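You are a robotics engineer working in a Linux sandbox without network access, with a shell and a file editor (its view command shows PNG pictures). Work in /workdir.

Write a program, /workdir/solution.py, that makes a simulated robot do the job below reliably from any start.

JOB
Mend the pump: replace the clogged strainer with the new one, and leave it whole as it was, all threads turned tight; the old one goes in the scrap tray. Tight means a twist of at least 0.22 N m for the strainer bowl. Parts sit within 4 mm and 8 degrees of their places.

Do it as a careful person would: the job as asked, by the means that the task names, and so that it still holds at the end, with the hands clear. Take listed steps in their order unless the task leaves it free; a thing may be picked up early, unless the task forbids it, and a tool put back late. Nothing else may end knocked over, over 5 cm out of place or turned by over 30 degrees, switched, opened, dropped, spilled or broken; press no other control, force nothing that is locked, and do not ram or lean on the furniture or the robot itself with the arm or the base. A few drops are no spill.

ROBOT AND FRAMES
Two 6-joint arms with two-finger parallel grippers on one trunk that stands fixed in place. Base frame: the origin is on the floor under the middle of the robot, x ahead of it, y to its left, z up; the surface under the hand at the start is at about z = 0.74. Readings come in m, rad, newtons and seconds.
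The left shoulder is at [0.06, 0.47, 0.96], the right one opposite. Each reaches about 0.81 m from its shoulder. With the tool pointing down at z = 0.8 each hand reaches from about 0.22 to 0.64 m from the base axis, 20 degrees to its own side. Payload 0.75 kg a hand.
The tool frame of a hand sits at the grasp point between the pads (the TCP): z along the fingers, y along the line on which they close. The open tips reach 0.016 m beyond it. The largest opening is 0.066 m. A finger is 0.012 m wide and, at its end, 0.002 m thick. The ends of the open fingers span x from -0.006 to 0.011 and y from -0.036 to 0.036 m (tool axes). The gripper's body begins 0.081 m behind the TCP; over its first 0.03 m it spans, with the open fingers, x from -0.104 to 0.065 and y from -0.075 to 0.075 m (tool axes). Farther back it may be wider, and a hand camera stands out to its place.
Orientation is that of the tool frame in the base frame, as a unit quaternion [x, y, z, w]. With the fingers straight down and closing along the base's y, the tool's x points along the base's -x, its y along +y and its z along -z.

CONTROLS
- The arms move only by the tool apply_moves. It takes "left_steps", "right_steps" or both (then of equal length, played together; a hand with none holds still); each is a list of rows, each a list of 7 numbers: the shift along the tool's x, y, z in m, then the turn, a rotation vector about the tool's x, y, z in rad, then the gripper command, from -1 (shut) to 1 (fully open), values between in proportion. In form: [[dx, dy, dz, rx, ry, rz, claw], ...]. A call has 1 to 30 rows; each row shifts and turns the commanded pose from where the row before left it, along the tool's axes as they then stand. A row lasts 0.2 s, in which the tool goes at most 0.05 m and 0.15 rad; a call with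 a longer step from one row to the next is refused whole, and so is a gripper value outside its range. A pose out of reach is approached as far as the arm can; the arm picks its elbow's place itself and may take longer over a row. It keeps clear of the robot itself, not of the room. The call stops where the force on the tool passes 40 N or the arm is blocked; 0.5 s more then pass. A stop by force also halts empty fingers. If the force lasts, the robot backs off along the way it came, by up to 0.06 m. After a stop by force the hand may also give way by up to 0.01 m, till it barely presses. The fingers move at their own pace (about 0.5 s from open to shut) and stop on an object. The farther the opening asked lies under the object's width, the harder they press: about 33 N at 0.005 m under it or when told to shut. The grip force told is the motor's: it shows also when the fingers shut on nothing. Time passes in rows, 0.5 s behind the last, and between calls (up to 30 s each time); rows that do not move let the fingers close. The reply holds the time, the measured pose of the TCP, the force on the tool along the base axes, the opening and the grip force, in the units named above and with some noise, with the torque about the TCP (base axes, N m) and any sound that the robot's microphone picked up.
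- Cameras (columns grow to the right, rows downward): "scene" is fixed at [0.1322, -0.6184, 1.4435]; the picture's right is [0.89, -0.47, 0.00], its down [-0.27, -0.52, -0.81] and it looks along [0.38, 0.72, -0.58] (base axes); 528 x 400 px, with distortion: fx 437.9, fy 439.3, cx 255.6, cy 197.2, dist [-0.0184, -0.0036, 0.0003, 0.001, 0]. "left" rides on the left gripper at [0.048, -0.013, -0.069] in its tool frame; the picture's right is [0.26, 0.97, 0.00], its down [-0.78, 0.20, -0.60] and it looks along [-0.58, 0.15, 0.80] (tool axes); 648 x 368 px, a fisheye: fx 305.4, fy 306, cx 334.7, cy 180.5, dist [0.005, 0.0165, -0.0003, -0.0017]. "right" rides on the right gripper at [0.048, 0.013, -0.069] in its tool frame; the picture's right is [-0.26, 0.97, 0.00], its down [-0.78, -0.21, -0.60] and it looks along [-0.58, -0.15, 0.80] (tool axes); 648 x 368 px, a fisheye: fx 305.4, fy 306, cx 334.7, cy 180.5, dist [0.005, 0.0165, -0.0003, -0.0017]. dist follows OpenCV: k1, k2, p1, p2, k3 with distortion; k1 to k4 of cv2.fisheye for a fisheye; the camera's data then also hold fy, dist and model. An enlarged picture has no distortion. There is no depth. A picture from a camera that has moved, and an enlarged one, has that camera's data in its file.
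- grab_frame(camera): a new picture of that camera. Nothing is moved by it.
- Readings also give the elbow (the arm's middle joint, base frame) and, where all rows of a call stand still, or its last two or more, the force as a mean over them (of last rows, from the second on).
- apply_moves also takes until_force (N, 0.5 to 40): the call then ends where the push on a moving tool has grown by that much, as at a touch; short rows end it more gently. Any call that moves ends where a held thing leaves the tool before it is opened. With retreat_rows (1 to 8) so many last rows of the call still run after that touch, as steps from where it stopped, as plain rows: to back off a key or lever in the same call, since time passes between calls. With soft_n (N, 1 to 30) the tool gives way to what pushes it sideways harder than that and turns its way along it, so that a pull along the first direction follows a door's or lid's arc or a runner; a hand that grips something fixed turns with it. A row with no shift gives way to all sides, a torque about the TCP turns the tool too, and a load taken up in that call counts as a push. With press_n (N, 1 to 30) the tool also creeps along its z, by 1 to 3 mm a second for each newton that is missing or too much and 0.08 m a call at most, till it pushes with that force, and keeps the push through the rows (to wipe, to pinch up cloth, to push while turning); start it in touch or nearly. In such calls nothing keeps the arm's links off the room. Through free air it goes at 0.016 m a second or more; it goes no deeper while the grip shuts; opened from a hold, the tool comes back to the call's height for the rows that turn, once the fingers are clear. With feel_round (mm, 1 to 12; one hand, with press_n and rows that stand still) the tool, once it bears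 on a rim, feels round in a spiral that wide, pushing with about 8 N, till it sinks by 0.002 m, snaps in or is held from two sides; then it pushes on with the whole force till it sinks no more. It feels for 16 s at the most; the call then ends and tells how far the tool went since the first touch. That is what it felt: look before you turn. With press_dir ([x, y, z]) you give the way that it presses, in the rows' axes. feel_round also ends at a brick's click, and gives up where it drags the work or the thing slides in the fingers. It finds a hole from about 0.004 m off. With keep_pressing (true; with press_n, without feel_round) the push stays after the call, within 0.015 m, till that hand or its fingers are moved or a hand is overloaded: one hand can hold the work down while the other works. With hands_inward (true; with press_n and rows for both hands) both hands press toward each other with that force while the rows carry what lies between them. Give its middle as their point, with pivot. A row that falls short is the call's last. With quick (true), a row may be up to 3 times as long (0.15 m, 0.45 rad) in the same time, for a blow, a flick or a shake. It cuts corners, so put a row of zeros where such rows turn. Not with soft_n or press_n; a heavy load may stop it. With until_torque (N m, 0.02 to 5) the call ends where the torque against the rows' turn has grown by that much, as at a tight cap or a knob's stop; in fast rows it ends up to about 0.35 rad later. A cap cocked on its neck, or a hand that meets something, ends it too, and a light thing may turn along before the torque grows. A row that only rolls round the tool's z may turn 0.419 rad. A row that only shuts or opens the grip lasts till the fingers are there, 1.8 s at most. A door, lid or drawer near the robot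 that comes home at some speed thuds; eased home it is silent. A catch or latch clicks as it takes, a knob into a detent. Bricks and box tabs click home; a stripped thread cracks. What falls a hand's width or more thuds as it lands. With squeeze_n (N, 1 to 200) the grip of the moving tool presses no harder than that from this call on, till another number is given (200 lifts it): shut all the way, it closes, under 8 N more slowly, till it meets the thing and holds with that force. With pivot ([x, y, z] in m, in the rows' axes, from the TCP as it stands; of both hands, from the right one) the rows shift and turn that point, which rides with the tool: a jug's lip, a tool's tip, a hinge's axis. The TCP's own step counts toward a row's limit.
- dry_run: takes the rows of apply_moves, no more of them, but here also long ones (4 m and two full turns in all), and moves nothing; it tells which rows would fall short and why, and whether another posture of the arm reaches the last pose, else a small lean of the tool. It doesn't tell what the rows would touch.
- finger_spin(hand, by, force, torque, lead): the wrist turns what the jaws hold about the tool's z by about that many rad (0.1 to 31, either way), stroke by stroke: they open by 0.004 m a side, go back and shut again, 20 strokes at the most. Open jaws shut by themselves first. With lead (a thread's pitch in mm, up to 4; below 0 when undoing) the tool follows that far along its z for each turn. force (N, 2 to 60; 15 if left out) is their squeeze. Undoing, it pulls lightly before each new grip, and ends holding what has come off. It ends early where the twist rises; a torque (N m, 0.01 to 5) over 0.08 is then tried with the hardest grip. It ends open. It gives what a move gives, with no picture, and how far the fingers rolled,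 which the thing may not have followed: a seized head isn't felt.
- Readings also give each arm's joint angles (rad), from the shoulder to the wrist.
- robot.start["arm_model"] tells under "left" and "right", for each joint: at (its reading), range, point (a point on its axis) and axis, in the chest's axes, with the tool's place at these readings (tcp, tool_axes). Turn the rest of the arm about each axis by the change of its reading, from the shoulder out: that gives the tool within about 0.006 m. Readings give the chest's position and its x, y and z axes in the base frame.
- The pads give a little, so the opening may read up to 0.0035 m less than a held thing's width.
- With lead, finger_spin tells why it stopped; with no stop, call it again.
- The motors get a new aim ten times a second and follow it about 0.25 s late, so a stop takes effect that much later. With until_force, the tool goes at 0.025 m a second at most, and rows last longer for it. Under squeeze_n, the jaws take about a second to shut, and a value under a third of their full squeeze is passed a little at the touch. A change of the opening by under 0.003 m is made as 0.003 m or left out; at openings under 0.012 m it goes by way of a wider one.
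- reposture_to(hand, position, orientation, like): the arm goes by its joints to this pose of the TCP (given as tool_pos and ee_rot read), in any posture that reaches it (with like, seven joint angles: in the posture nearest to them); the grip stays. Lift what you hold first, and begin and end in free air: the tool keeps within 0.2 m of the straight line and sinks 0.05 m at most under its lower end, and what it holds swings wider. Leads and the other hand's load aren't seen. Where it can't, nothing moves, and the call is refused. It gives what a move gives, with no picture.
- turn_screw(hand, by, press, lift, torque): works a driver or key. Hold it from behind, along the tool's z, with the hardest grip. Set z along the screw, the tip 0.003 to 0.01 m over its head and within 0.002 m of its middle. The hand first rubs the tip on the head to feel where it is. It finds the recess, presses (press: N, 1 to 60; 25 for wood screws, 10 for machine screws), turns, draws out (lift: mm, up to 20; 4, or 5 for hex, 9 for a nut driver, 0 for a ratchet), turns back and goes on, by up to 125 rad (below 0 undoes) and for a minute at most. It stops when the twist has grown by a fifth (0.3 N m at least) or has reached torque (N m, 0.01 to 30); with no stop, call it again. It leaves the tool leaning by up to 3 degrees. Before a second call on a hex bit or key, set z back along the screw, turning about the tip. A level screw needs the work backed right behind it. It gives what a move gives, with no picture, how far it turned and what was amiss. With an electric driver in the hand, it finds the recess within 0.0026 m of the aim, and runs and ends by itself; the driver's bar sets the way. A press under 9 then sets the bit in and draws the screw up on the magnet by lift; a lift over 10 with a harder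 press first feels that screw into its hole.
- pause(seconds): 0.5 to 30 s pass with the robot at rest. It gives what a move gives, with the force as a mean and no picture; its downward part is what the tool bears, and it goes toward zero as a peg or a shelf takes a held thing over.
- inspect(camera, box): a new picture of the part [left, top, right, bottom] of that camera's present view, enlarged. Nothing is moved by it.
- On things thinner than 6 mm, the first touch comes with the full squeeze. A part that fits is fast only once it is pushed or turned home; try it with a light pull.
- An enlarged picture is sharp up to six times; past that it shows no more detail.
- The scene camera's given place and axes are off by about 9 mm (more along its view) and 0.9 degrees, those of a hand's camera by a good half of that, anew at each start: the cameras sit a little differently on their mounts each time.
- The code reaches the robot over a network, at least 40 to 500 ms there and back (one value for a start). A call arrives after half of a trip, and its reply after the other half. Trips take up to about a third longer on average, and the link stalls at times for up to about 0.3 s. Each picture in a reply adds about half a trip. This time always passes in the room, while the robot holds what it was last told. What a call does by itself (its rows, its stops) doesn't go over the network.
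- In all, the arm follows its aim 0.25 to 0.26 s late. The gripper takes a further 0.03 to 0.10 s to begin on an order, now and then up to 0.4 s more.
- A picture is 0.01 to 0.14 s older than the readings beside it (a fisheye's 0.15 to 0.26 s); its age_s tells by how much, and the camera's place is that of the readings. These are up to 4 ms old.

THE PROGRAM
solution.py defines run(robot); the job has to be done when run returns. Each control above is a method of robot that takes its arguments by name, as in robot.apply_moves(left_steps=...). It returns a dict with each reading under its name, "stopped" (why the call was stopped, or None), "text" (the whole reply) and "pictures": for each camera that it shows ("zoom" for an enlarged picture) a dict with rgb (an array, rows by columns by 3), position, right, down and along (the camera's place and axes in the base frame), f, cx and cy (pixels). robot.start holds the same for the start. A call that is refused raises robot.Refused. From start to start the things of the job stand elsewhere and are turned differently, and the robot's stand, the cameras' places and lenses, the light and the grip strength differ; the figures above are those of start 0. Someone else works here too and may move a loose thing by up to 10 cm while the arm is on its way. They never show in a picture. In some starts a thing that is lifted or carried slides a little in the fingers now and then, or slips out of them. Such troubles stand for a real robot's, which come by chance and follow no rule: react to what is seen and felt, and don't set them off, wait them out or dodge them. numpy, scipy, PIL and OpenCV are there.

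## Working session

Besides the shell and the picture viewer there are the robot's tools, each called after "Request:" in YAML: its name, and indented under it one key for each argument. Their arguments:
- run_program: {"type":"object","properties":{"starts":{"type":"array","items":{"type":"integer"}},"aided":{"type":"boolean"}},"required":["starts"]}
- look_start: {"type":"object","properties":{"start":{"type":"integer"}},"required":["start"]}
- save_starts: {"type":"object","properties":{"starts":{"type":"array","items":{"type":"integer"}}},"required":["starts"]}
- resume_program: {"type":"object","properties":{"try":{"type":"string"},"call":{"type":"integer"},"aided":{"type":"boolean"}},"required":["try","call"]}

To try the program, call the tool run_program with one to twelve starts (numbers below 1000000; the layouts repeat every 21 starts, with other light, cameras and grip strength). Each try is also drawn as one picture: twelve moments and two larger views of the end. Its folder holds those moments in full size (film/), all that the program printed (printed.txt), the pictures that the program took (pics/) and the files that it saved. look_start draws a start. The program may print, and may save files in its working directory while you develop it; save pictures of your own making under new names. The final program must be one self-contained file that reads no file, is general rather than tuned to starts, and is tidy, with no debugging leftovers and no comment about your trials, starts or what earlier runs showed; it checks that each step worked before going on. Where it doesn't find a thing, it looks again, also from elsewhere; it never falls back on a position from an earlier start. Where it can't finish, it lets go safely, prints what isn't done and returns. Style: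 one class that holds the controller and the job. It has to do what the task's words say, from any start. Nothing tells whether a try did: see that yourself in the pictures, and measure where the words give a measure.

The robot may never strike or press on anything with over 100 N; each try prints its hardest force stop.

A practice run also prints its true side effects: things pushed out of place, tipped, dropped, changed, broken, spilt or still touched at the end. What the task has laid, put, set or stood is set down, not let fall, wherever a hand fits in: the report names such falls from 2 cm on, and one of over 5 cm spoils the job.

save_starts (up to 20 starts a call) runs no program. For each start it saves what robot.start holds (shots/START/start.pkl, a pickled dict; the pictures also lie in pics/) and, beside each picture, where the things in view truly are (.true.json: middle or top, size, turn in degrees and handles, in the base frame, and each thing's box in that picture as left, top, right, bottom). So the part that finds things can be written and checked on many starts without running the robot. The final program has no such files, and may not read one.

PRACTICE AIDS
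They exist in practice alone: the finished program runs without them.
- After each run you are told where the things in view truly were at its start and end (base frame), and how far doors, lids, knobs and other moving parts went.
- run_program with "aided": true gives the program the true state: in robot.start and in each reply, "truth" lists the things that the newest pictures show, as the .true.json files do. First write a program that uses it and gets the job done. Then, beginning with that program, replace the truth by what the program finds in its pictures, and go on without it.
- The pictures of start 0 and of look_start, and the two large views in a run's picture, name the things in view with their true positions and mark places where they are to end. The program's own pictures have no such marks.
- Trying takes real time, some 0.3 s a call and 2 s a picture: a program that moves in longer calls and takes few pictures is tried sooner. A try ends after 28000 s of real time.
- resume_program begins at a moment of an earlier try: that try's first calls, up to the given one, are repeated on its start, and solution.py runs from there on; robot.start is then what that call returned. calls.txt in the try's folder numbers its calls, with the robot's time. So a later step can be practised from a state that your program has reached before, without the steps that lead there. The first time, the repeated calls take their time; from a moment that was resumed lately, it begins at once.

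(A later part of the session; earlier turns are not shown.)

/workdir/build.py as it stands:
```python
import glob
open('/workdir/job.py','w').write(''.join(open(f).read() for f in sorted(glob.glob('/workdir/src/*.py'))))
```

```bash
cd /workdir && python3 build.py && sed -n 1,420p job.py
```

```text
"""Replace the clogged strainer of the paint feed pump.

The arms calibrate themselves from their own pictures, map the bench, take the bowl, spring, disc and
old strainer off the rod, put the old strainer in the scrap tray, and build the pump up again.
A part's pose has its origin in the middle of the part's top face and its z axis out of that face.
"""
from collections import namedtuple
from contextlib import suppress
from itertools import islice, product
from types import SimpleNamespace

import cv2
import numpy as np
from scipy.optimize import least_squares
from scipy.spatial.transform import Rotation

UP = np.array([0.0, 0.0, 1.0])
SIDE = {'left': 1.0, 'right': -1.0}
JOINTS = [0, 1, 3, 4, 5, 6]
# Lag of each joint behind its aim: a fixed share and one that grows with the tool's lever arm.
FRICTION = np.array([[2.5, 2.7, 7.3, 1.8, 3.2, 3.8], [0, 34, 0, 0, 0, 0]]) / 1000
SAG = np.array([[0, -3.8, 4.6, 0, 2.3, 0], [0, 60, 0, 0, 30, 0]]) / 1000
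LINK, WRIST, REACH, MAX_ROLL, MAX_OPENING = 0.303, 0.2, 0.59, 2.65, 0.066
# Corners of a finger in the tool frame, y counted outward from its pad.
FINGER = [(x, y, z) for xs, out, z in [((-0.004, 0.009), 0.004, 0.019), ((-0.015, 0.008), 0.03, -0.032), ((-0.028, 0.03), 0.024, -0.048),
                                       ((-0.028, 0.025), 0.024, -0.07)] for x in xs for y in (-0.002, out)]
# The corners of the open fingertips that stand out in a hand's pictures.
TIPS = np.array([(0.0087, -0.033, 0.016), (0.0087, 0.033, 0.016)])
# Balls (x, y, z, radius) that enclose a finger and the rest of the hand.
FINGER_BALLS = [(0.002, 0.002, 0.01, 0.007), (0.002, 0.005, -0.01, 0.013), (0.001, 0.008, -0.032, 0.02), (0, 0.01, -0.056, 0.025)]
HAND_BALLS = [(0, y, -0.1, 0.028) for y in (-0.054, -0.018, 0.018, 0.054)] + [
    (-0.078, 0, -0.115, 0.037), (-0.04, 0, -0.115, 0.036), (0.056, 0, -0.085, 0.028), (0, 0, -0.15, 0.045), (0, 0, -0.2, 0.05)]
# A way to hold a part: the angle between the fingers and its axis, and the end that they take.
Hold = namedtuple('Hold', 'hand pitch at_foot', defaults=(0.0, False))
# Such angles for a part that stands, to stand a lying one up, and to take a lying one from above.
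PITCHES, SLANT, ACROSS = (0.0, 0.15, 0.3, 0.45, 0.6, 0.75, 0.9, -0.3, -0.6), -0.75, (-1.57, 1.57, -1.1, 1.1, -2.04, 2.04)
# Room wanted round the hand; the last resorts use up what its enclosing balls have to spare.
GAPS, LAST_RESORTS = (0.015, 0.007, 0.001), (-0.004, -0.009)
VEERS, RETRIES, MAX_SKEW = (0.0, 0.8, -0.8), 8, 0.15
WIDE = (100, 0, 548, 368)
CELL = 0.002
GRID = np.stack(np.meshgrid(np.arange(0.16, 0.86, CELL), np.arange(-0.6, 0.6, CELL), indexing='ij'), axis=-1)

BOWL, SPRING, DISC, OLD, NEW = 'bowl', 'spring', 'sealing disc', 'old strainer', 'new strainer'
# top: height of the top face over the bench when fitted; depth: how far under that face the fingers cross the part's axis,
# and pad: how far beyond the grasp point they do; rims: (depth, radius, arc) of the circles that show as edges from the top,
# and bands: (depth, radius) of those that show from the side; walls: (from depth, to depth, radius).
STRAINER = dict(radius=0.015, hole=0.0076, height=0.07, top=0.139, depth=0.015, pad=0.005, squeeze=20,
                rims=[(0, 0.015, 'all'), (0, 0.0076, 'all'), (0.07, 0.015, 'near')],
                bands=[(0, 0.015), (0.07, 0.015)], walls=[(0.005, 0.07, 0.0148)])
PARTS = {
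    BOWL: SimpleNamespace(radius=0.0255, hole=0, height=0.129, top=0.184, depth=0.012, pad=0.0, squeeze=200, colour='grey',
                          rims=[(0.001, 0.0257, 'far'), (0.0225, 0.026, 'near'), (0.107, 0.0224, 'near'), (0.129, 0.0257, 'near')],
                          bands=[(0, 0.025), (0.0225, 0.026), (0.11, 0.0257), (0.129, 0.0257)],
                          walls=[(0.002, 0.022, 0.026), (0.113, 0.129, 0.0257)]),
    SPRING: SimpleNamespace(radius=0.0118, hole=0.0094, height=0.024, top=0.175, depth=0.011, pad=0.008, squeeze=20, colour='white',
                            rims=[(0.0015, 0.0116, 'far'), (0.0015, 0.0093, 'all'), (0.022, 0.0116, 'near')],
                            bands=[(0.001, 0.0114), (0.023, 0.0114)], walls=[(0.003, 0.022, 0.0116)]),
    DISC: SimpleNamespace(radius=0.0175, hole=0.0076, height=0.012, top=0.151, depth=0.004, pad=0.011, squeeze=20, colour='red',
                          rims=[(0, 0.0175, 'all'), (0, 0.0076, 'all'), (0.012, 0.0175, 'near')],
                          bands=[(0, 0.0175), (0.012, 0.0175)], walls=[(0, 0.012, 0.0175)]),
    OLD: SimpleNamespace(colour='teal', **STRAINER),
    NEW: SimpleNamespace(colour='white', **STRAINER),
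}
ROD_TOP, ROD_RADIUS, THREAD_LENGTH, THREAD_LEAD = 0.167, 0.007, 0.009, 0.003 / (2 * np.pi)
# Twists as read, which hold up to 0.1 N m of the wrist's own friction, and the wrist's range for a stroke.
SNUG, ENOUGH, TIGHT, STROKE = 0.17, 0.32, 0.42, 5.0
# Boxes (low corner, high corner) round the pump, from the foot of its rod: x to the back, y along the motor.
PUMP = [((-0.037, -0.037, 0), (0.06, 0.037, 0.056)), ((0.005, -0.062, 0), (0.04, 0.062, 0.045)),
        ((0.06, -0.045, 0), (0.195, 0.295, 0.16)), ((0.08, -0.04, 0), (0.17, 0.25, 0.193))]
# The leaflet leans back from this foot by this angle, beside the pump.
LEAFLET_FOOT, LEAFLET_LEAN, LEAFLET = (0.168, -0.05, 0), 0.52, ((0, -0.43, 0), (0.1, 0, 0.31))
PLATFORM = ((-0.3, -0.6, 0), (0.2, 0.6, 0.86))
TRAY_FLOOR, TRAY_RIM, PEG_BOARD = 0.004, 0.03, 0.008


def turn(vector):
    return cv2.Rodrigues(np.array(vector, float))[0]


def rotvec(matrix):
    return Rotation.from_matrix(matrix).as_rotvec()


def unit(vectors):
    return vectors / np.linalg.norm(vectors, axis=-1, keepdims=True)


def frame(position, rotation=np.eye(3)):
    out = np.eye(4)
    out[:3, :3], out[:3, 3] = rotation, position
    return out


def apply(pose, points):
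    return np.asarray(points) @ pose[:3, :3].T + pose[:3, 3]


def raised(pose, height):
    return frame(UP * height) @ pose


def spun(pose, angle):
    return pose @ frame(np.zeros(3), turn(UP * angle))


def downward(position, yaw=0.0, pitch=0.0, roll=0.0):
    """Tool pose with the fingers down and the camera facing `yaw`; `pitch` swings the fingers that way."""
    return frame(position, turn(UP * yaw) @ np.diag([-1.0, 1.0, -1.0]) @ turn([0, -pitch, 0]) @ turn([roll, 0, 0]))


def lying(name, ground, heading, slope=0.0):
    """The pose of a part that lies over a point of the ground, its top end toward `heading` and its x axis up."""
    part = PARTS[name]
    middle = ground + UP * (part.radius * np.cos(slope) + part.height / 2 * abs(np.sin(slope)))
    return frame(middle, turn(UP * (heading + np.pi)) @ turn([0, slope - np.pi / 2, 0])) @ frame(UP * part.height / 2)


def middle_of(name, pose):
    return apply(pose, UP * -PARTS[name].height / 2)


def grip_frame(name, hold=Hold(None)):
    """Where a part lies in the tool frame when it is taken in a hold."""
    part = PARTS[name]
    depth = part.height - part.depth if hold.at_foot else part.depth
    return frame(UP * part.pad) @ np.linalg.inv(downward(UP * -depth, np.pi * (hold.pitch > 1), hold.pitch))


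def gape(name):
    """How far the fingers open round a part."""
    return min(2 * PARTS[name].radius + 0.018, MAX_OPENING)


def stands(pose):
    return pose[2, 2] > 0.7


def alike(name, pose):
    """The poses in which a part looks the same: turned about its axis if it stands, end for end if it lies."""
    if stands(pose):
        return [spun(pose, yaw) for yaw in np.arange(36) * np.pi / 18]
    return [pose] if name == BOWL else [pose, pose @ frame(UP * -PARTS[name].height, turn([np.pi, 0, 0]))]


def ramp(value, low, high):
    return np.clip((value - low) / (high - low), 0, 1)


class PumpRepair:
    def __init__(self, robot):
        self.robot = robot
        self.state = dict(robot.start)
        self.offsets = {hand: np.zeros(6) for hand in SIDE}
        self.command = {hand: self.tool(hand) for hand in SIDE}
        self.mount = {hand: np.linalg.inv(self.tool(hand)) @ self.given(robot.start['pictures'][hand]) for hand in SIDE}
        self.camera = dict(self.mount)
        self.width = dict.fromkeys(SIDE, MAX_OPENING)
        self.gape = MAX_OPENING
        self.adrift = set()
        self.busy = self.main = None
        self.views = []
        self.table = 0.74
        self.table_tint = self.bare = self.pump = self.tray = None
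        self.fitted = [OLD, DISC, SPRING, BOWL]
        self.rise = dict.fromkeys(PARTS, 0.0)
        self.where = {}
        self.held = self.astray = None
        self.shifted = {}
        self.wound = 0.0
        self.setbacks = 0
        self.todo = [('calibrate_arm', 'left'), ('calibrate_arm', 'right'), ('find_things', 'bench'),
                     ('set_aside', BOWL), ('set_aside', SPRING), ('set_aside', DISC), ('scrap', OLD),
                     ('refit', NEW), ('refit', DISC), ('refit', SPRING), ('refit', BOWL), ('tighten', BOWL), ('check_scrap', OLD)]

    # ---- kinematics

    def forward(self, hand, q):
        """Tool pose and Jacobian at joint angles q."""
        model = self.robot.start['arm_model'][hand]
        moved = frame(self.robot.start['chest position'])
        axes, points = [], []
        for angle, joint in zip(q, JOINTS):
            axis, point = unit(np.array(model['axis'][joint])), np.array(model['point'][joint])
            axes.append(moved[:3, :3] @ axis)
            points.append(apply(moved, point))
            rotation = turn(axis * (angle - model['at'][joint]))
            moved = moved @ frame(point - rotation @ point, rotation)
        left, _, right = np.linalg.svd(np.transpose(model['tool_axes']))
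        tool = moved @ frame(model['tcp'], left @ right)
        return tool, np.vstack([np.cross(axes, tool[:3, 3] - np.array(points)).T, np.transpose(axes)])

    def inverse(self, hand, tool, seed):
        q = np.array(seed, float)
        for _ in range(60):
            now, jacobian = self.forward(hand, q)
            error = np.r_[tool[:3, 3] - now[:3, 3], rotvec(tool[:3, :3] @ now[:3, :3].T)]
            if np.abs(error).max() < 1e-6:
                return q
            step = np.linalg.solve(jacobian.T @ jacobian + 1e-7 * np.eye(6), jacobian.T @ error)
            q += step * min(1.0, 0.3 / np.abs(step).max())
            q[2] = max(q[2], 0.1)
        raise RuntimeError(f'the {hand} hand cannot reach {tool[:3, 3].round(3)}')

    def posture(self, hand, tool):
        """The elbow-up joint angles of a pose, with the wrist's roll in its middle turn."""
        bearing = self.bearing(hand, tool[:3, 3] - WRIST * tool[:3, 2])
        roll = np.angle(complex(tool[1, 1], -tool[0, 1]) * np.exp(-1j * bearing))
        q = self.inverse(hand, tool, [-bearing, 0.4, 1.2, 0.0, 1.3, roll])
        if q[4] < 0:
            q[3:] = q[3] + np.pi, -q[4], q[5] + np.pi
        return np.angle(np.exp(1j * q))

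    def joints(self, hand):
        return np.array(self.state[hand + '_joint angles'])[JOINTS] + self.offsets[hand]

    def tool(self, hand):
        return self.forward(hand, self.joints(hand))[0]

    def shoulder(self, hand):
        return np.add(self.robot.start['chest position'], self.robot.start['arm_model'][hand]['point'][1])

    def bearing(self, hand, point):
        away = point - self.shoulder(hand)
        return np.arctan2(away[1], away[0])

    def stretch(self, hand, tools):
        """Distance from the shoulder to the wrist."""
        return np.linalg.norm(tools[..., :3, 3] - WRIST * tools[..., :3, 2] - self.shoulder(hand), axis=-1)

    # ---- motion

    def aim(self, hand, q, way=0):
        """The pose to command for a posture: it leads each joint by its sag and, along its way, by its friction."""
        lever = -self.forward(hand, q)[1][2]
        lead = way * (FRICTION[0] + FRICTION[1] * lever) - (SAG[0] + SAG[1] * lever)
        return self.forward(hand, q + lead - self.offsets[hand])[0]

    def anchor(self, hand):
        """Give the arm an absolute aim where it stands, so that the relative rows start from a known pose."""
        here = self.aim(hand, self.joints(hand))
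        position, orientation = here[:3, 3].round(4), Rotation.from_matrix(here[:3, :3]).as_quat().round(4)
        try:
            self.state.update(self.robot.reposture_to(hand=hand, position=position.tolist(), orientation=orientation.tolist(),
                                                      like=self.state[hand + '_joint angles']))
            self.command[hand] = frame(position, Rotation.from_quat(orientation).as_matrix())
            self.adrift.discard(hand)
        except self.robot.Refused:
            self.adrift.add(hand)

    def send(self, hand, commands, **options):
        """Command a series of poses; return why the robot stopped short, or None."""
        rows, claw = [], 2 * self.width[hand] / MAX_OPENING - 1
        for command in commands:
            step = np.linalg.inv(self.command[hand]) @ command
            row = np.r_[step[:3, 3], rotvec(step[:3, :3]), claw].round(4)
            rows.append(row.tolist())
            self.command[hand] = self.command[hand] @ frame(row[:3], turn(row[3:6]))
        self.state.update(self.robot.apply_moves(**{hand + '_steps': rows}, **options))
        stopped = self.state['stopped']
        if stopped:
            self.command[hand] = self.forward(hand, self.joints(hand) - self.offsets[hand])[0]
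        if stopped or hand in self.adrift:
            self.anchor(hand)
        self.check_grip()
        return stopped

    def follow(self, hand, path):
        steps = np.diff(path, axis=0)
        ways = np.sign(steps) * (np.abs(steps) > 0.001 / len(steps))
        commands = [self.aim(hand, q, way) for q, way in [*zip(path[1:], ways), *[(path[-1], ways[-1])] * 2, (path[-1], 0)]]
        for i in range(0, len(commands), 30):
            stopped = self.send(hand, commands[i:i + 30])
            if stopped:
                raise RuntimeError(f'the {hand} hand was stopped: {stopped}')

    def line(self, hand, q, goal, step):
        """Joint path along a straight line from posture q to a pose."""
        start = self.forward(hand, q)[0]
        shift, spin = goal[:3, 3] - start[:3, 3], rotvec(goal[:3, :3] @ start[:3, :3].T)
        count = int(max(np.linalg.norm(shift) / step, np.linalg.norm(spin) / 0.1)) + 1
        path = [q]
        for share in np.arange(1, count + 1) / count:
            path.append(self.inverse(hand, frame(start[:3, 3] + shift * share, turn(spin * share) @ start[:3, :3]), path[-1]))
        return path

    def move(self, hand, *goals, step=0.02):
        path = [self.joints(hand)]
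        for goal in goals:
            path += self.line(hand, path[-1], goal, step)[1:]
        self.follow(hand, path)

    def settle(self, hand, goal, tolerance=0.001):
        trim = np.zeros(3)
        for _ in range(4):
            miss = self.tool(hand)[:3, 3] - goal[:3, 3]
            if np.linalg.norm(miss * [1, 1, 0.5]) < tolerance:
                return
            trim -= 0.3 * np.clip(miss, -0.003, 0.003)
            self.move(hand, frame(trim) @ goal)

    def lower(self, hand, goal):
        """Go gently down to a pose, a second time if the arm lags; return how far above it the tool stays."""
        for extra in (0.0, 0.001):
            self.move(hand, raised(goal, -extra), step=0.003)
            lag = self.tool(hand)[2, 3] - goal[2, 3]
            if lag < 0.004:
                break
        return lag

    def set_width(self, hand, width, squeeze=200):
        self.width[hand] = min(width, MAX_OPENING)
        self.send(hand, [self.command[hand]], squeeze_n=squeeze)

    # ---- pictures

    @staticmethod
    def given(picture):
        return frame(picture['position'], turn(rotvec(np.c_[picture['right'], picture['down'], picture['along']])))

    def look(self, hand, box=WIDE):
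        self.state.update(self.robot.pause(seconds=0.5))
        self.check_grip()
        picture = self.robot.inspect(camera=hand, box=[int(round(edge)) for edge in box])['pictures']['zoom']
        view = SimpleNamespace(hand=hand, rgb=picture['rgb'], f=picture['f'], middle=np.array([picture['cx'], picture['cy']]),
                               given=self.given(picture), reading=self.joints(hand) - self.offsets[hand],
                               width=self.state[hand + '_opening'], load=self.load(hand), cache={})
        return self.pose_view(view)

    def pose_view(self, view):
        hand = view.hand
        view.q = self.inverse(hand, view.given @ np.linalg.inv(self.mount[hand]), view.reading)
        view.tool = self.forward(hand, view.q + self.offsets[hand])[0]
        view.camera = view.tool @ self.camera[hand]
        return view

    def look_at(self, hand, name, pose, margin):
        """An enlarged picture of a part and a margin round it."""
        lens, part = self.robot.start['pictures'][hand], PARTS[name]
        ends = apply(np.linalg.inv(self.tool(hand) @ self.camera[hand]) @ pose, [(0, 0, 0), (0, 0, -part.height)])
        pixels = [lens['cx'], lens['cy']] + lens['f'] * np.arccos(unit(ends)[:, 2:]) * unit(ends[:, :2])
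        radii = lens['f'] * (part.radius + margin) / np.linalg.norm(ends, axis=1, keepdims=True)
        low, high, size = (pixels - radii).min(0), (pixels + radii).max(0), np.array(lens['rgb'].shape[1::-1])
        half = np.clip((high - low).max() / 2, 40, size[1] / 2)
        middle = np.clip((low + high) / 2, half, size - half)
        view = self.look(hand, np.r_[middle - half, middle + half])
        if part.top < ROD_TOP and np.linalg.norm(pose[:3, 3] - self.seat(name)[:3, 3]) < 0.015:
            end = [(ROD_RADIUS * np.cos(angle), ROD_RADIUS * np.sin(angle), z) for angle in np.arange(0, 6.3, 0.4) for z in (part.top, ROD_TOP)]
            self.hide(view, apply(self.pump, end))
        return view

    @staticmethod
    def project(view, points):
        local = apply(np.linalg.inv(view.camera), points)
        return local[..., :2] / np.maximum(local[..., 2:], 1e-3) * view.f + view.middle

    def sample(self, view, image, points):
        """Values of a picture-sized image at a two-dimensional array of points; zero outside the picture."""
        return cv2.remap(image, self.project(view, points).astype(np.float32), None, cv2.INTER_LINEAR)

    # ---- calibration

    def survey(self, hand):
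        """Pictures of the bench from postures that turn every joint; other ones after a setback."""
        side, extra, views = SIDE[hand], 0.012 * self.setbacks, []
        for x, y, height, yaw, pitch, roll in [
                (0.30, 0.12, 0.34, -0.3, 0.0, 0.0), (0.27, 0.06, 0.29, 0.2, -0.35, 0.0), (0.38, 0.12, 0.28, 0.5, 0.0, 0.0),
                (0.44, 0.20, 0.29, -0.2, 0.35, 0.0), (0.40, 0.16, 0.27, -0.9, 0.0, 0.0), (0.30, 0.10, 0.26, -0.5, -0.1, 0.3),
                (0.28, 0.22, 0.26, -0.4, 0.45, 0.0), (0.27, 0.24, 0.36, -0.5, -0.3, 0.0), (0.40, 0.32, 0.34, -1.0, 0.0, 0.0),
                (0.33, 0.30, 0.30, -0.3, 0.0, -0.3), (0.32, 0.20, 0.26, 0.2, 0.0, 0.0), (0.32, 0.20, 0.32, -0.5, -0.2, 0.0)]:
            tool = downward([x + extra, y * side, self.table + height + extra], yaw * side, pitch, roll * side)
            self.travel(hand, self.within_reach(hand, tool))
            views.append(self.look(hand))
        return views

    @staticmethod
    def matches(views):
        """Rows of (view, other view, ray, other ray) for features that two pictures share."""
        sift, matcher = cv2.SIFT_create(1200, contrastThreshold=0.015, enable_precise_upscale=True), cv2.BFMatcher()
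        features, pairs = [], []
        for view in views:
            points, codes = sift.detectAndCompute(cv2.cvtColor(view.rgb, cv2.COLOR_RGB2GRAY), None)
            flat = (cv2.KeyPoint_convert(points) - view.middle) / view.f
            features.append((unit(np.c_[flat, np.ones(len(flat))]), np.sqrt(codes / codes.sum(1, keepdims=True))))
        for i, (rays, codes) in enumerate(features):
            for j, (other_rays, other_codes) in enumerate(features[:i]):
                found = [(rays[a.queryIdx], other_rays[a.trainIdx]) for a, b in matcher.knnMatch(codes, other_codes, k=2)
                         if a.distance < 0.75 * b.distance]
                if len(found) >= 15:
                    pairs += [(i, j, *u, *v) for u, v in found if np.linalg.norm(u - v) > 0.01]
        return np.array(pairs)

    def tip_rays(self, views):
        """The rays from a hand's camera to the corners of its fingertips, which stay dark in all its pictures."""
        light, view, rays = np.sort([view.rgb.max(-1) for view in views], axis=0)[-3], views[0], []
        for tip in TIPS:
            middle = self.project(view, apply(view.tool, tip))
            crop = cv2.resize(cv2.getRectSubPix(light, (110, 110), tuple(middle)), None, fx=4, fy=4, interpolation=cv2.INTER_CUBIC)
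            labels = cv2.connectedComponents(cv2.threshold(crop, 0, 1, cv2.THRESH_BINARY_INV | cv2.THRESH_OTSU)[1])[1]
            pixels = np.argwhere(labels == 1 + np.bincount(labels.ravel(), minlength=2)[1:].argmax())[:, ::-1]
            outward = pixels @ [-0.6 * np.sign(tip[1]), -1]
            corner = middle + (pixels[outward >= outward.max() - 1.5].mean(0) - 219.5) / 4
            rays.append(unit(np.r_[(corner - view.middle) / view.f, 1]))
        return np.array(rays)

    def calibrate(self, hand, views):
        """Find the joint offsets and the camera mount that make the matched rays of all pictures meet and fit the fingertips."""
        mounts = np.array([np.linalg.inv(self.forward(hand, view.reading)[0]) @ view.given for view in views])
        mount = self.mount[hand] = frame(np.median(mounts[:, :3, 3], axis=0), Rotation.from_matrix(mounts[:, :3, :3]).mean().as_matrix())
        angles = [self.pose_view(view).q for view in views]
        pairs, rays = self.matches(views), self.tip_rays(views)
        if len(pairs) < 300:
            raise RuntimeError(f'the {hand} camera sees too little to be calibrated')
        i, j = pairs[:, :2].astype(int).T
        spread = np.array([0.03, 0.003, 0.01, 0.06, 0.04, 0.06] + [0.004] * 3 + [0.008] * 3)
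        drift = self.forward(hand, angles[-1])[1][:3] * spread[:6] / 0.005

        def misses(x):
            x = x * spread
            cameras = np.array([self.forward(hand, q + x[:6])[0] for q in angles]) @ mount @ frame(x[6:9], turn(x[9:]))
```

```bash
cd /workdir && sed -n 420,800p job.py
```

```text
            cameras = np.array([self.forward(hand, q + x[:6])[0] for q in angles]) @ mount @ frame(x[6:9], turn(x[9:]))
            a = np.einsum('nij,nj->ni', cameras[i, :3, :3], pairs[:, 2:5])
            b = np.einsum('nij,nj->ni', cameras[j, :3, :3], pairs[:, 5:8])
            base = cameras[i, :3, 3] - cameras[j, :3, 3]
            across_a, across_b = np.cross(base, a), np.cross(base, b)
            return (across_a * b).sum(1) / np.sqrt((across_a ** 2 + across_b ** 2).sum(1))

        def tip_misses(x):
            x = x * spread
            return (unit(apply(np.linalg.inv(mount @ frame(x[6:9], turn(x[9:]))), TIPS)) - rays).ravel() / 0.001

        x = np.zeros(12)
        for scale in np.repeat([0.02, 0.008, 0.003, 0.0015, 0.001], 3):
            weight = 1 / (1 + (misses(x) / scale) ** 2) / (6 * scale)
            x = least_squares(lambda y: np.r_[misses(y) * weight, tip_misses(y), drift @ y[:6], y], x, max_nfev=3).x
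        if np.sum(np.abs(misses(x)) < 0.002) < max(400, 0.15 * len(pairs)):
            raise RuntimeError(f'the pictures of the {hand} camera do not agree with each other')
        x *= spread
        self.offsets[hand], self.camera[hand] = x[:6], mount @ frame(x[6:9], turn(x[9:]))
        for view in views:
            self.pose_view(view)

    # ---- the bench

    def tint(self, rgb, colour):
        """How well each pixel fits a named colour, from 0 to 1."""
        red, green, blue = np.moveaxis(np.log(rgb.astype(np.float32) + 6), -1, 0)
        light = np.maximum(red, np.maximum(green, blue))
        grey = ramp(light - np.minimum(red, np.minimum(green, blue)), 0.45, 0.25)
        if colour == 'red':
            return ramp(red - green, 0.55, 0.8) * ramp(blue - green, 0.35, 0.15)
        if colour == 'purple':
            return ramp(red - green, 0.1, 0.3) * ramp(blue - green, 0.05, 0.2)
        if colour == 'teal':
            return ramp(np.minimum(green, blue) - red, 0.1, 0.3)
        if colour == 'white':
            return grey * ramp(light, 4.5, 5.0)
        if colour == 'grey':
            return np.maximum(grey, ramp(light, 3.8, 3.3))
        return ramp(np.hypot(red - green - self.table_tint[0], blue - green - self.table_tint[1]), 0.36, 0.22)

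    def tinted(self, view, colour):
        if colour not in view.cache:
            view.cache[colour] = self.tint(view.rgb, colour).astype(np.float32)
        return view.cache[colour]

    def flatten(self, view, height, grid=GRID):
        """The picture laid on a level plane over the bench, and where that is neither outside it nor hidden by the hand."""
        points = np.dstack([grid, np.full(grid.shape[:2], self.table + height)])
        free = self.unhidden(view).copy()
        for *centre, radius in view.load:
            centre = apply(view.tool, centre)
            size = 1.4 * radius * view.f / np.linalg.norm(centre - view.camera[:3, 3])
            cv2.circle(free, self.project(view, centre).clip(-9000, 9000).astype(int).tolist(), int(size), 0, -1)
        return self.sample(view, cv2.GaussianBlur(view.rgb, (0, 0), 0.7), points), self.sample(view, free, points) > 0.99

    def unhidden(self, view):
        """Mask of the pixels that the hand's own fingers, and whatever else is known to be in the way, leave free."""
        if 'free' not in view.cache:
            view.cache['free'] = np.ones(view.rgb.shape[:2], np.float32)
            for side in (1, -1):
                self.hide(view, apply(view.tool, [(x, side * (view.width / 2 + y), z) for x, y, z in FINGER]))
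        return view.cache['free']

    def hide(self, view, corners):
        cv2.fillConvexPoly(self.unhidden(view), cv2.convexHull(self.project(view, corners).clip(-9000, 9000).astype(np.int32)), 0)

    def colour_share(self, views, colour, height, grid=GRID):
        flat = [self.flatten(view, height, grid) for view in views]
        return sum(self.tint(image, colour) * valid for image, valid in flat) / (sum(valid * 1.0 for _, valid in flat) + 0.5)

    def top_score(self, views, name, height, grid=GRID):
        """How well the pictures show the round top of a part at each cell of a level plane over the bench."""
        part, cell = PARTS[name], grid[1, 0, 0] - grid[0, 0, 0]
        span = np.arange(-int(part.radius / cell) - 2, int(part.radius / cell) + 3) * cell
        offset = span[:, None] + 1j * span
        circle = sum(np.exp(-((abs(offset) - r) / cell) ** 2) / r for r in (part.radius, part.hole) if r)
        circle = circle * np.exp(2j * np.angle(offset)) / circle.sum()
        face = (abs(offset) > part.hole) & (abs(offset) < part.radius)
        total, seen = 0, 0
        for view in views:
            image, valid = self.flatten(view, height, grid)
            light = np.sqrt(image.astype(np.float32) + 10)
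            slope = cv2.Sobel(light, -1, 0, 1) + 1j * cv2.Sobel(light, -1, 1, 0)
            edges = (slope ** 2).sum(2) / ((abs(slope) ** 2).sum(2) + 25)
            outline = cv2.filter2D(edges.real, -1, circle.real) + cv2.filter2D(edges.imag, -1, circle.imag)
            plain = self.tint(image, part.colour) * (1 - abs(edges) * (name == BOWL))
            score = np.sqrt(np.maximum(outline * cv2.filter2D(plain, -1, face / face.sum()), 0))
            valid = cv2.erode(valid.astype(np.uint8), face.astype(np.uint8))
            total, seen = total + valid * cv2.dilate(score, np.ones((3, 3))), seen + valid
        return cv2.GaussianBlur(total / (seen + 0.05 * len(views)), (0, 0), 0.7)

    def best_top(self, views, name, heights, grid=GRID):
        """The likeliest place of a part's top and its score."""
        scores = np.array([self.top_score(views, name, height, grid) for height in heights])
        level, *cell = np.unravel_index(scores.argmax(), scores.shape)
        return np.r_[grid[tuple(cell)], self.table + heights[level]], scores.max()

    @staticmethod
    def on_map(values, points):
        """Values of a map of the bench under an array of points."""
        cells = np.clip(np.round((points[..., :2] - GRID[0, 0]) / CELL).astype(int), 0, np.array(values.shape) - 1)
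        return values[cells[..., 0], cells[..., 1]]

    def top_view(self, views):
        """The bench from straight above, as most pictures show it."""
        images, valid = (np.array(column) for column in zip(*[self.flatten(view, 0) for view in views]))
        ordered = np.sort(np.where(valid[..., None], images, 255), axis=0)
        return np.take_along_axis(ordered, (valid.sum(0) // 2).clip(0, len(views) - 1)[None, ..., None], axis=0)[0]

    def best_pump(self, views, image):
        """The likeliest pose of the pump and its score: a round cap with the purple body behind it, squared to the edge of the base."""
        caps, purple = self.top_score(views, BOWL, PARTS[BOWL].top), self.colour_share(views, 'purple', 0.08)
        peaks = np.where(caps == cv2.dilate(caps, np.ones((25, 25))), caps, 0)
        body = [(x, y, 0) for x in np.arange(0.06, 0.13, 0.01) for y in np.arange(-0.03, 0.24, 0.01)]
        base = [(x, y, 0) for x in np.arange(0.03, 0.11, CELL) for y in np.arange(0.07, 0.24, CELL)]
        light = cv2.GaussianBlur(image[..., 1].astype(np.float32), (0, 0), 1.5)
        edges = (cv2.Sobel(light, -1, 0, 1) + 1j * cv2.Sobel(light, -1, 1, 0)) ** 2
        guesses = []
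        for cell in zip(*np.unravel_index(np.argsort(-peaks, axis=None)[:20], peaks.shape)):
            poses = [frame([*GRID[cell], self.table], turn(UP * yaw)) for yaw in np.arange(-1.6, 1.6, 0.03)]
            shares = [self.on_map(purple, apply(pose, body)).mean() for pose in poses]
            pose = poses[np.argmax(shares)]
            skew = np.angle(self.on_map(edges, apply(pose, base)).sum() * complex(pose[0, 0], -pose[1, 0]) ** 2) / 2
            guesses.append((spun(pose, np.clip(skew, -0.25, 0.25)), max(shares) * caps[cell]))
        return max(guesses, key=lambda guess: guess[1])

    def map_bare(self, image):
        """Mark the bench's bare cells: of its colour, free of edges, and joined to the strip in front of the pump."""
        front = apply(self.pump, [(x, y, 0) for x in np.arange(-0.14, -0.06, 0.01) for y in np.arange(-0.1, 0.1, 0.01)])
        front = front[front[:, 0] > PLATFORM[1][0]]
        red, green, blue = (self.on_map(channel, front) for channel in np.moveaxis(np.log(image + 6.0), -1, 0))
        self.table_tint = np.median(red - green), np.median(blue - green)
        light = cv2.GaussianBlur(np.log(image[..., 1] + 6.0), (0, 0), 1.0)
        smooth = np.hypot(cv2.Sobel(light, -1, 0, 1), cv2.Sobel(light, -1, 1, 0)) < 0.45
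        smooth &= light < np.log(cv2.medianBlur(np.ascontiguousarray(image[..., 1]), 71) + 6.0) + 0.22
        labels = cv2.connectedComponents((smooth & (self.tint(image, 'bench') > 0.5)).astype(np.uint8), connectivity=4)[1]
        bare = labels == 1 + np.bincount(self.on_map(labels, front), minlength=2)[1:].argmax()
        self.bare = cv2.morphologyEx(bare.astype(np.uint8), cv2.MORPH_CLOSE, np.ones((13, 13))) > 0

    def map_tray(self, views):
        """Mark the tray's cells: the largest patch that is red both at the height of its floor and at that of its rim."""
        red = np.minimum(*[self.colour_share(views, 'red', height) for height in (TRAY_FLOOR, TRAY_RIM)]) > 0.4
        labels = cv2.connectedComponents(cv2.morphologyEx(red.astype(np.uint8), cv2.MORPH_CLOSE, np.ones((5, 5))))[1]
        tray = (labels == 1 + np.bincount(labels.ravel(), minlength=2)[1:].argmax()).astype(np.uint8)
        if tray.sum() * CELL ** 2 < 0.009:
            return False
        self.tray = cv2.fillConvexPoly(tray, cv2.convexHull(cv2.findNonZero(tray)), 1) > 0
        return True

    @staticmethod
    def room(cells):
        return cv2.distanceTransform(np.pad(cells, 1).astype(np.uint8), cv2.DIST_L2, 5)[1:-1, 1:-1] * CELL

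    @staticmethod
    def patch(point, reach, cell):
        span = np.arange(-reach, reach + cell / 2, cell)
        return np.stack(np.meshgrid(point[0] + span, point[1] + span, indexing='ij'), axis=-1)

    # ---- outlines

    @staticmethod
    def outline(view, name, pose):
        """Points and tangents, in the part's own frame, of the edges that it shows to a camera."""
        eye = apply(np.linalg.inv(pose), view.camera[:3, 3])
        facing, away = np.arctan2(eye[1], eye[0]), np.hypot(*eye[:2])
        part, points, tangents = PARTS[name], [], []
        limit = np.arccos(min(part.radius / away, 1))
        flank = [(*band, 'near') for band in part.bands[:-1]] + [(*part.bands[-1], 'far' if eye[2] < -part.height - 0.01 else 'near')]
        for depth, radius, arc in part.rims if eye[2] > 0.01 else flank:
            low, high = {'all': (0, 2 * np.pi), 'near': (-limit, limit), 'far': (limit, 2 * np.pi - limit)}[arc]
            for angle in facing + np.arange(low + 0.05, high, 0.12):
                points.append((radius * np.cos(angle), radius * np.sin(angle), -depth))
                tangents.append((-np.sin(angle), np.cos(angle), 0))
        for (first, last, radius), angle in product(part.walls * bool(limit > 0.5), (facing - limit, facing + limit)):
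            for depth in np.linspace(first, last, 12):
                points.append((radius * np.cos(angle), radius * np.sin(angle), -depth))
                tangents.append(UP)
        return np.array(points), np.array(tangents)

    def trace(self, view, name, pose):
        """The outline's points that no finger hides, with their pixels and their normals in the picture."""
        points, tangents = self.outline(view, name, pose)
        shown = self.sample(view, self.unhidden(view), apply(pose, points)[None])[0] > 0.99
        if shown.sum() < 20:
            shown[:] = True
        points, tangents = points[shown], tangents[shown]
        pixels = self.project(view, apply(pose, points))
        along = unit(self.project(view, apply(pose, points + 1e-4 * tangents)) - pixels)
        return points, pixels, along[:, ::-1] * [-1, 1]

    @staticmethod
    def edge_strength(view, pixels, normals, blur):
        """From 0 to 1: how clearly the picture has an edge across these normals at a two-dimensional array of pixels."""
        blur = round(max(blur, 1.0), 1)
        if blur not in view.cache:
            image = cv2.GaussianBlur(np.sqrt(view.rgb.astype(np.float32) + 10), (0, 0), blur)
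            view.cache[blur] = [cv2.Sobel(image, -1, dx, 1 - dx, scale=2 * blur) for dx in (1, 0)]
        gx, gy = (cv2.remap(slope, pixels.astype(np.float32), None, cv2.INTER_LINEAR) for slope in view.cache[blur])
        across = np.linalg.norm(gx * normals[..., :1] + gy * normals[..., 1:], axis=-1)
        along = np.linalg.norm(gy * normals[..., :1] - gx * normals[..., 1:], axis=-1)
        strength = np.maximum(across - 1.5 * along, 0)
        return strength / (strength + 4)

    def face_colour(self, view, name, poses):
        """The share of the part's own colour on its top face, for each of an array of poses."""
        part = PARTS[name]
        ring = [np.exp(1j * angle) * (part.hole + share * (part.radius - part.hole)) for angle in np.arange(16) * np.pi / 8 for share in (0.3, 0.8)]
        points = np.c_[np.real(ring), np.imag(ring), np.zeros(32), np.ones(32)] @ poses[:, :3].transpose(0, 2, 1)
        shown = self.sample(view, self.unhidden(view), points)
        return (self.sample(view, self.tinted(view, part.colour), points) * shown).sum(1) / (shown.sum(1) + 1)

    def fit(self, view, name, pose, reach, spread):
        """Fit a part to a picture: try shifts and tilts within `reach` in its own frame, then pull it onto the edges.

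        Returns its pose, the share of its outline that lies on edges, and the share of its own colour on its top."""
        scale = view.f / np.linalg.norm(pose[:3, 3] - view.camera[:3, 3])
        steps = [0.001, 0.001, 0.002, 0.015, 0.015]
        axes = [np.arange(-round(r / step), round(r / step) + 1) * step for r, step in zip(reach, steps)]
        changes = np.stack(np.meshgrid(*axes), axis=-1).reshape(-1, 5)
        poses = np.tile(np.eye(4), (len(changes), 1, 1))
        poses[:, :3, 3], poses[:, :3, :3] = changes[:, :3], Rotation.from_rotvec(np.pad(changes[:, 3:], ((0, 0), (0, 1)))).as_matrix()
        poses = pose @ poses
        points, _, normals = self.trace(view, name, pose)
        pixels = self.project(view, np.c_[points, np.ones(len(points))] @ poses[:, :3].transpose(0, 2, 1))
        score = self.edge_strength(view, pixels, normals, 0.0005 * scale).mean(1) * (0.5 + self.face_colour(view, name, poses))
        x = changes[np.argmax(score * np.exp(-0.01 * ((changes / spread) ** 2).sum(1)))]

        def placed(change):
            return pose @ frame(change[:3], turn([*change[3:], 0]))

        def misses(change):
            return ((self.project(view, apply(placed(change), points)) - marks) * normals).sum(1) / scale

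        offsets = np.linspace(-1, 1, 41)[:, None]
        for span in (0.001, 0.0007, 0.0005):
            points, pixels, normals = self.trace(view, name, placed(x))
            strength = self.edge_strength(view, pixels + offsets[..., None] * span * scale * normals, normals, 0.00018 * scale)
            strength[1:-1] *= (strength[1:-1] >= strength[2:]) & (strength[1:-1] >= strength[:-2])
            strength[[0, -1]] = 0
            best = (strength * np.exp(-offsets ** 2)).argmax(0)
            marks, weight = pixels + offsets[best] * span * scale * normals, strength[best, np.arange(len(best))]
            for _ in range(3):
                trust = weight / (1 + (misses(x) / (0.4 * span)) ** 2) / 0.0006
                x = least_squares(lambda y: np.r_[misses(y) * trust, y / spread], x, x_scale=spread, max_nfev=3).x
        return placed(x), np.mean((weight > 0.2) & (np.abs(misses(x)) < 0.0003)), self.face_colour(view, name, placed(x)[None])[0]

    def flank_score(self, view, name, poses, blur):
        """How well a picture shows a part from its side, for each of an array of poses, and the share of it in sight."""
        part = PARTS[name]
        eye = np.einsum('nji,nj->ni', poses[:, :3, :3], view.camera[:3, 3] - poses[:, :3, 3])

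        def place(marks, swing=0.0, slide=0.0):
            angle, depth, radius = np.transpose(marks)
            ring = radius * np.exp(1j * (np.arctan2(eye[:, 1:2], eye[:, :1]) + angle + swing))
            return np.dstack(np.broadcast_arrays(ring.real, ring.imag, slide - depth, 1)) @ poses[:, :3].transpose(0, 2, 1)

        def edges(marks, blur, **along):
            pixels = self.project(view, place(marks))
            normals = unit(self.project(view, place(marks, **along)) - pixels)[..., ::-1] * [-1, 1]
            return self.edge_strength(view, pixels, normals, blur * view.f / np.linalg.norm(eye[len(eye) // 2])).mean(1)

        def share(marks, colour):
            return self.sample(view, self.tinted(view, colour), place(marks)).mean(1)

        walls = [(depth, radius) for first, last, radius in part.walls for depth in np.linspace(first, last, 8)[1:-1]]
        sides, face = ([(angle, *wall) for wall in walls for angle in (-spread, spread)] for spread in (1.5, 0.5))
        bands = [(angle, *band) for band in part.bands for angle in np.linspace(-1.0, 1.0, 5)]
        beside = [(angle, depth, part.radius + 0.008) for depth in np.linspace(-0.01, part.height + 0.01, 5) for angle in (-1.5, 1.5)]
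        beside += [(angle, depth, part.radius) for depth in (-0.018, part.height + 0.018) for angle in (-1, 0, 1)]
        inside = np.minimum(3 * edges(face, 0.0004, swing=0.01) if name == SPRING else (share(face, part.colour) + 0.1) / 0.6, 1)
        outside = np.minimum(share(beside, 'bench') + share(beside, 'red') + 0.1, 0.9) / 0.9
        score = np.sqrt(edges(sides, blur, slide=1e-4) * edges(bands, blur, swing=0.01) * inside * outside)
        return score, self.sample(view, self.unhidden(view), place(sides + bands)).mean(1)

    def best_lying(self, views, name, point, reach):
        """The likeliest pose of a part that lies or leans on the bench or in the tray round a point, and its score."""
        def judge(cells, headings, slopes, blur):
            grounds = np.c_[cells, self.table + TRAY_FLOOR * self.on_map(self.tray, cells)]
            best = []
            for heading, slope in product(headings, slopes):
                poses = np.tile(lying(name, np.zeros(3), heading, slope), (len(cells), 1, 1))
                poses[:, :3, 3] += grounds
                scores, shown = np.swapaxes([self.flank_score(view, name, poses, blur) for view in views], 0, 1)
                scores = (scores * (shown > 0.9)).sum(0) / np.maximum((shown > 0.9).sum(0), 2) - 0.3 * min(abs(slope), 0.14)
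                best += [(scores[i], cells[i], heading, slope, poses[i]) for i in np.argsort(-scores)[:2]]
            return sorted(best, key=lambda entry: -entry[0])

        cells = self.patch(point, reach, 0.004 if name == BOWL else 0.003).reshape(-1, 2)
        cells = cells[self.distance(np.c_[cells, np.full(len(cells), self.table + 0.01)], self.obstacles(name)) > 0.005]
        cells = cells[self.colour_share(views, 'bench', PARTS[name].radius, cells[None])[0] < 0.9 + 0.2 * (name == BOWL)]
        if not len(cells):
            return None, 0.0
        slopes, nods = ([0], np.zeros(1)) if name in (SPRING, DISC) else ([0, -0.42, 0.42], np.linspace(-0.14, 0.14, 5))
        rough = judge(cells, np.arange(0, np.pi * (2 if name == BOWL else 1), 0.13), slopes, 0.002)[:8]
        fine = [judge(self.patch(cell, 0.006, 0.001).reshape(-1, 2), heading + np.arange(-0.12, 0.13, 0.03), slope + nods, 0.001)[0]
                for _, cell, heading, slope, _ in rough]
        score, *_, pose = max(fine, key=lambda entry: entry[0])
        return pose, score

    # ---- planning

    def obstacles(self, without=None):
        """Boxes (pose, low corner, high corner) round all that stands on the bench but one part."""
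        boxes = [(np.eye(4), *PLATFORM)]
        if self.pump is not None:
            boxes += [(self.pump, *box) for box in PUMP]
            boxes.append((self.pump @ frame(LEAFLET_FOOT, turn([0, LEAFLET_LEAN, 0])), *LEAFLET))
            if without not in self.fitted:
                radius = max([ROD_RADIUS] + [PARTS[name].radius for name in self.fitted])
                top = max([ROD_TOP] + [PARTS[name].top for name in self.fitted])
                boxes.append((self.pump, (-radius, -radius, 0), (radius, radius, top)))
        if self.tray is not None:
            middle, size, angle = cv2.minAreaRect(GRID[self.tray].astype(np.float32))
            for quarter in range(4):
                x, y = np.roll(size, quarter) / 2
                boxes.append((spun(frame([*middle, self.table]), np.radians(angle + 90 * quarter)), (x - 0.003, -y, 0), (x, y, TRAY_RIM)))
        for name, pose in self.where.items():
            if name != without:
                part = PARTS[name]
                boxes.append((pose, (-part.radius, -part.radius, -part.height), (part.radius, part.radius, 0)))
        return boxes

    @staticmethod
    def distance(points, boxes):
        """How far each of an array of points is from the nearest box."""
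        nearest = np.inf
        for pose, low, high in boxes:
            local = apply(np.linalg.inv(pose), points)
            nearest = np.minimum(nearest, np.linalg.norm(local - np.clip(local, low, high), axis=-1))
        return nearest

    def load(self, hand):
        """Balls, in the tool frame, that enclose what a hand holds."""
        if not self.held or self.held.hand != hand:
            return []
        part = PARTS[self.held.name]
        return [(*apply(self.held.grip, UP * -depth), part.radius) for depth in np.linspace(0, max(part.height - part.radius, 0), 7)]

    def forearm(self, hand, tools):
        """The wrist and the direction from it to the elbow."""
        wrist = tools[..., :3, 3] - WRIST * tools[..., :3, 2]
        half = (self.shoulder(hand) - wrist) / 2
        rise = np.sqrt(np.maximum(LINK ** 2 - (half ** 2).sum(-1, keepdims=True), 0))
        return wrist, unit(half + rise * unit(np.cross(half, np.cross(UP, half))))

    def clearance(self, hand, tools, width, boxes, load=()):
        """The smallest gap that the hand, its load and the forearm leave, for an array of tool poses."""
        balls = np.array([(x, side * (width / 2 + y), z, r) for x, y, z, r in FINGER_BALLS for side in (1, -1)] + HAND_BALLS + list(load))
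        wrist, direction = self.forearm(hand, tools)
        centres = np.concatenate([balls[:, :3] @ tools[..., :3, :3].swapaxes(-1, -2) + tools[..., None, :3, 3],
                                  wrist[..., None, :] + np.arange(1, 5)[:, None] * 0.06 * direction[..., None, :]], axis=-2)
        radii = np.r_[balls[:, 3], [0.045] * 4]
        floor = centres[..., 2] - self.table + np.where(np.arange(len(radii)) < 4, 0.035, 0.008)
        return (np.minimum(floor, self.distance(centres, boxes)) - radii).min(-1)

    def stance(self, hand, pose, grip, name=None, least=-0.012, veer=0.0, spare=0.0):
        """The roomiest tool pose that has the frame `grip` at `pose` or at one like it; None if all are cramped.

        With `spare`, an angle, the joints keep that far off their limits, and the reach and the gap have a margin to match."""
        tools = np.array(alike(name, pose)) @ np.linalg.inv(grip)
        swept = np.array([tools, raised(tools, 0.045), tools @ frame(UP * -0.045)]) if name else tools[None]
        wrist, direction = self.forearm(hand, swept)
        bend, hinge = np.arccos(-(direction * swept[..., :3, 2]).sum(-1)), unit(np.cross(swept[..., :3, 2], direction))
        rolls = np.minimum((hinge * unit(np.cross(UP, wrist - self.shoulder(hand)))).sum(-1), (hinge * swept[..., :3, 1]).sum(-1))
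        usable = (self.stretch(hand, swept) < REACH - 0.1 * spare) & (bend > 0.35 + spare) & (bend < 2.1 - spare)
        usable = (usable & (rolls > np.cos(MAX_ROLL - spare))).all(0)
        gap = self.clearance(hand, swept, gape(name) if name else MAX_OPENING, self.obstacles(name)).min(0)
        heading = (tools[:, 1, 1] - 1j * tools[:, 0, 1]) / ((wrist[0] - self.shoulder(hand)) @ [1, 1j, 0])
        score = np.minimum(gap, 0.025) + 2 * np.minimum(gap - 0.003, 0) - 0.004 * abs(np.angle(heading * np.exp(-1j * veer)))
        usable &= gap > least + 0.025 * spare
        return tools[np.where(usable, score, -1).argmax()] if usable.any() else None

    def can_hold(self, name, pose, hold, least, spare=0.0):
        return self.stance(hold.hand, pose, grip_frame(name, hold), name, least, spare=spare) is not None

    def holds(self, name, poses, gaps=GAPS):
        """The holds with which a part can be taken or put at one of some poses, the simplest first."""
        if stands(poses[0]):
            ways = [(pitch, False) for pitch in PITCHES]
        else:
```

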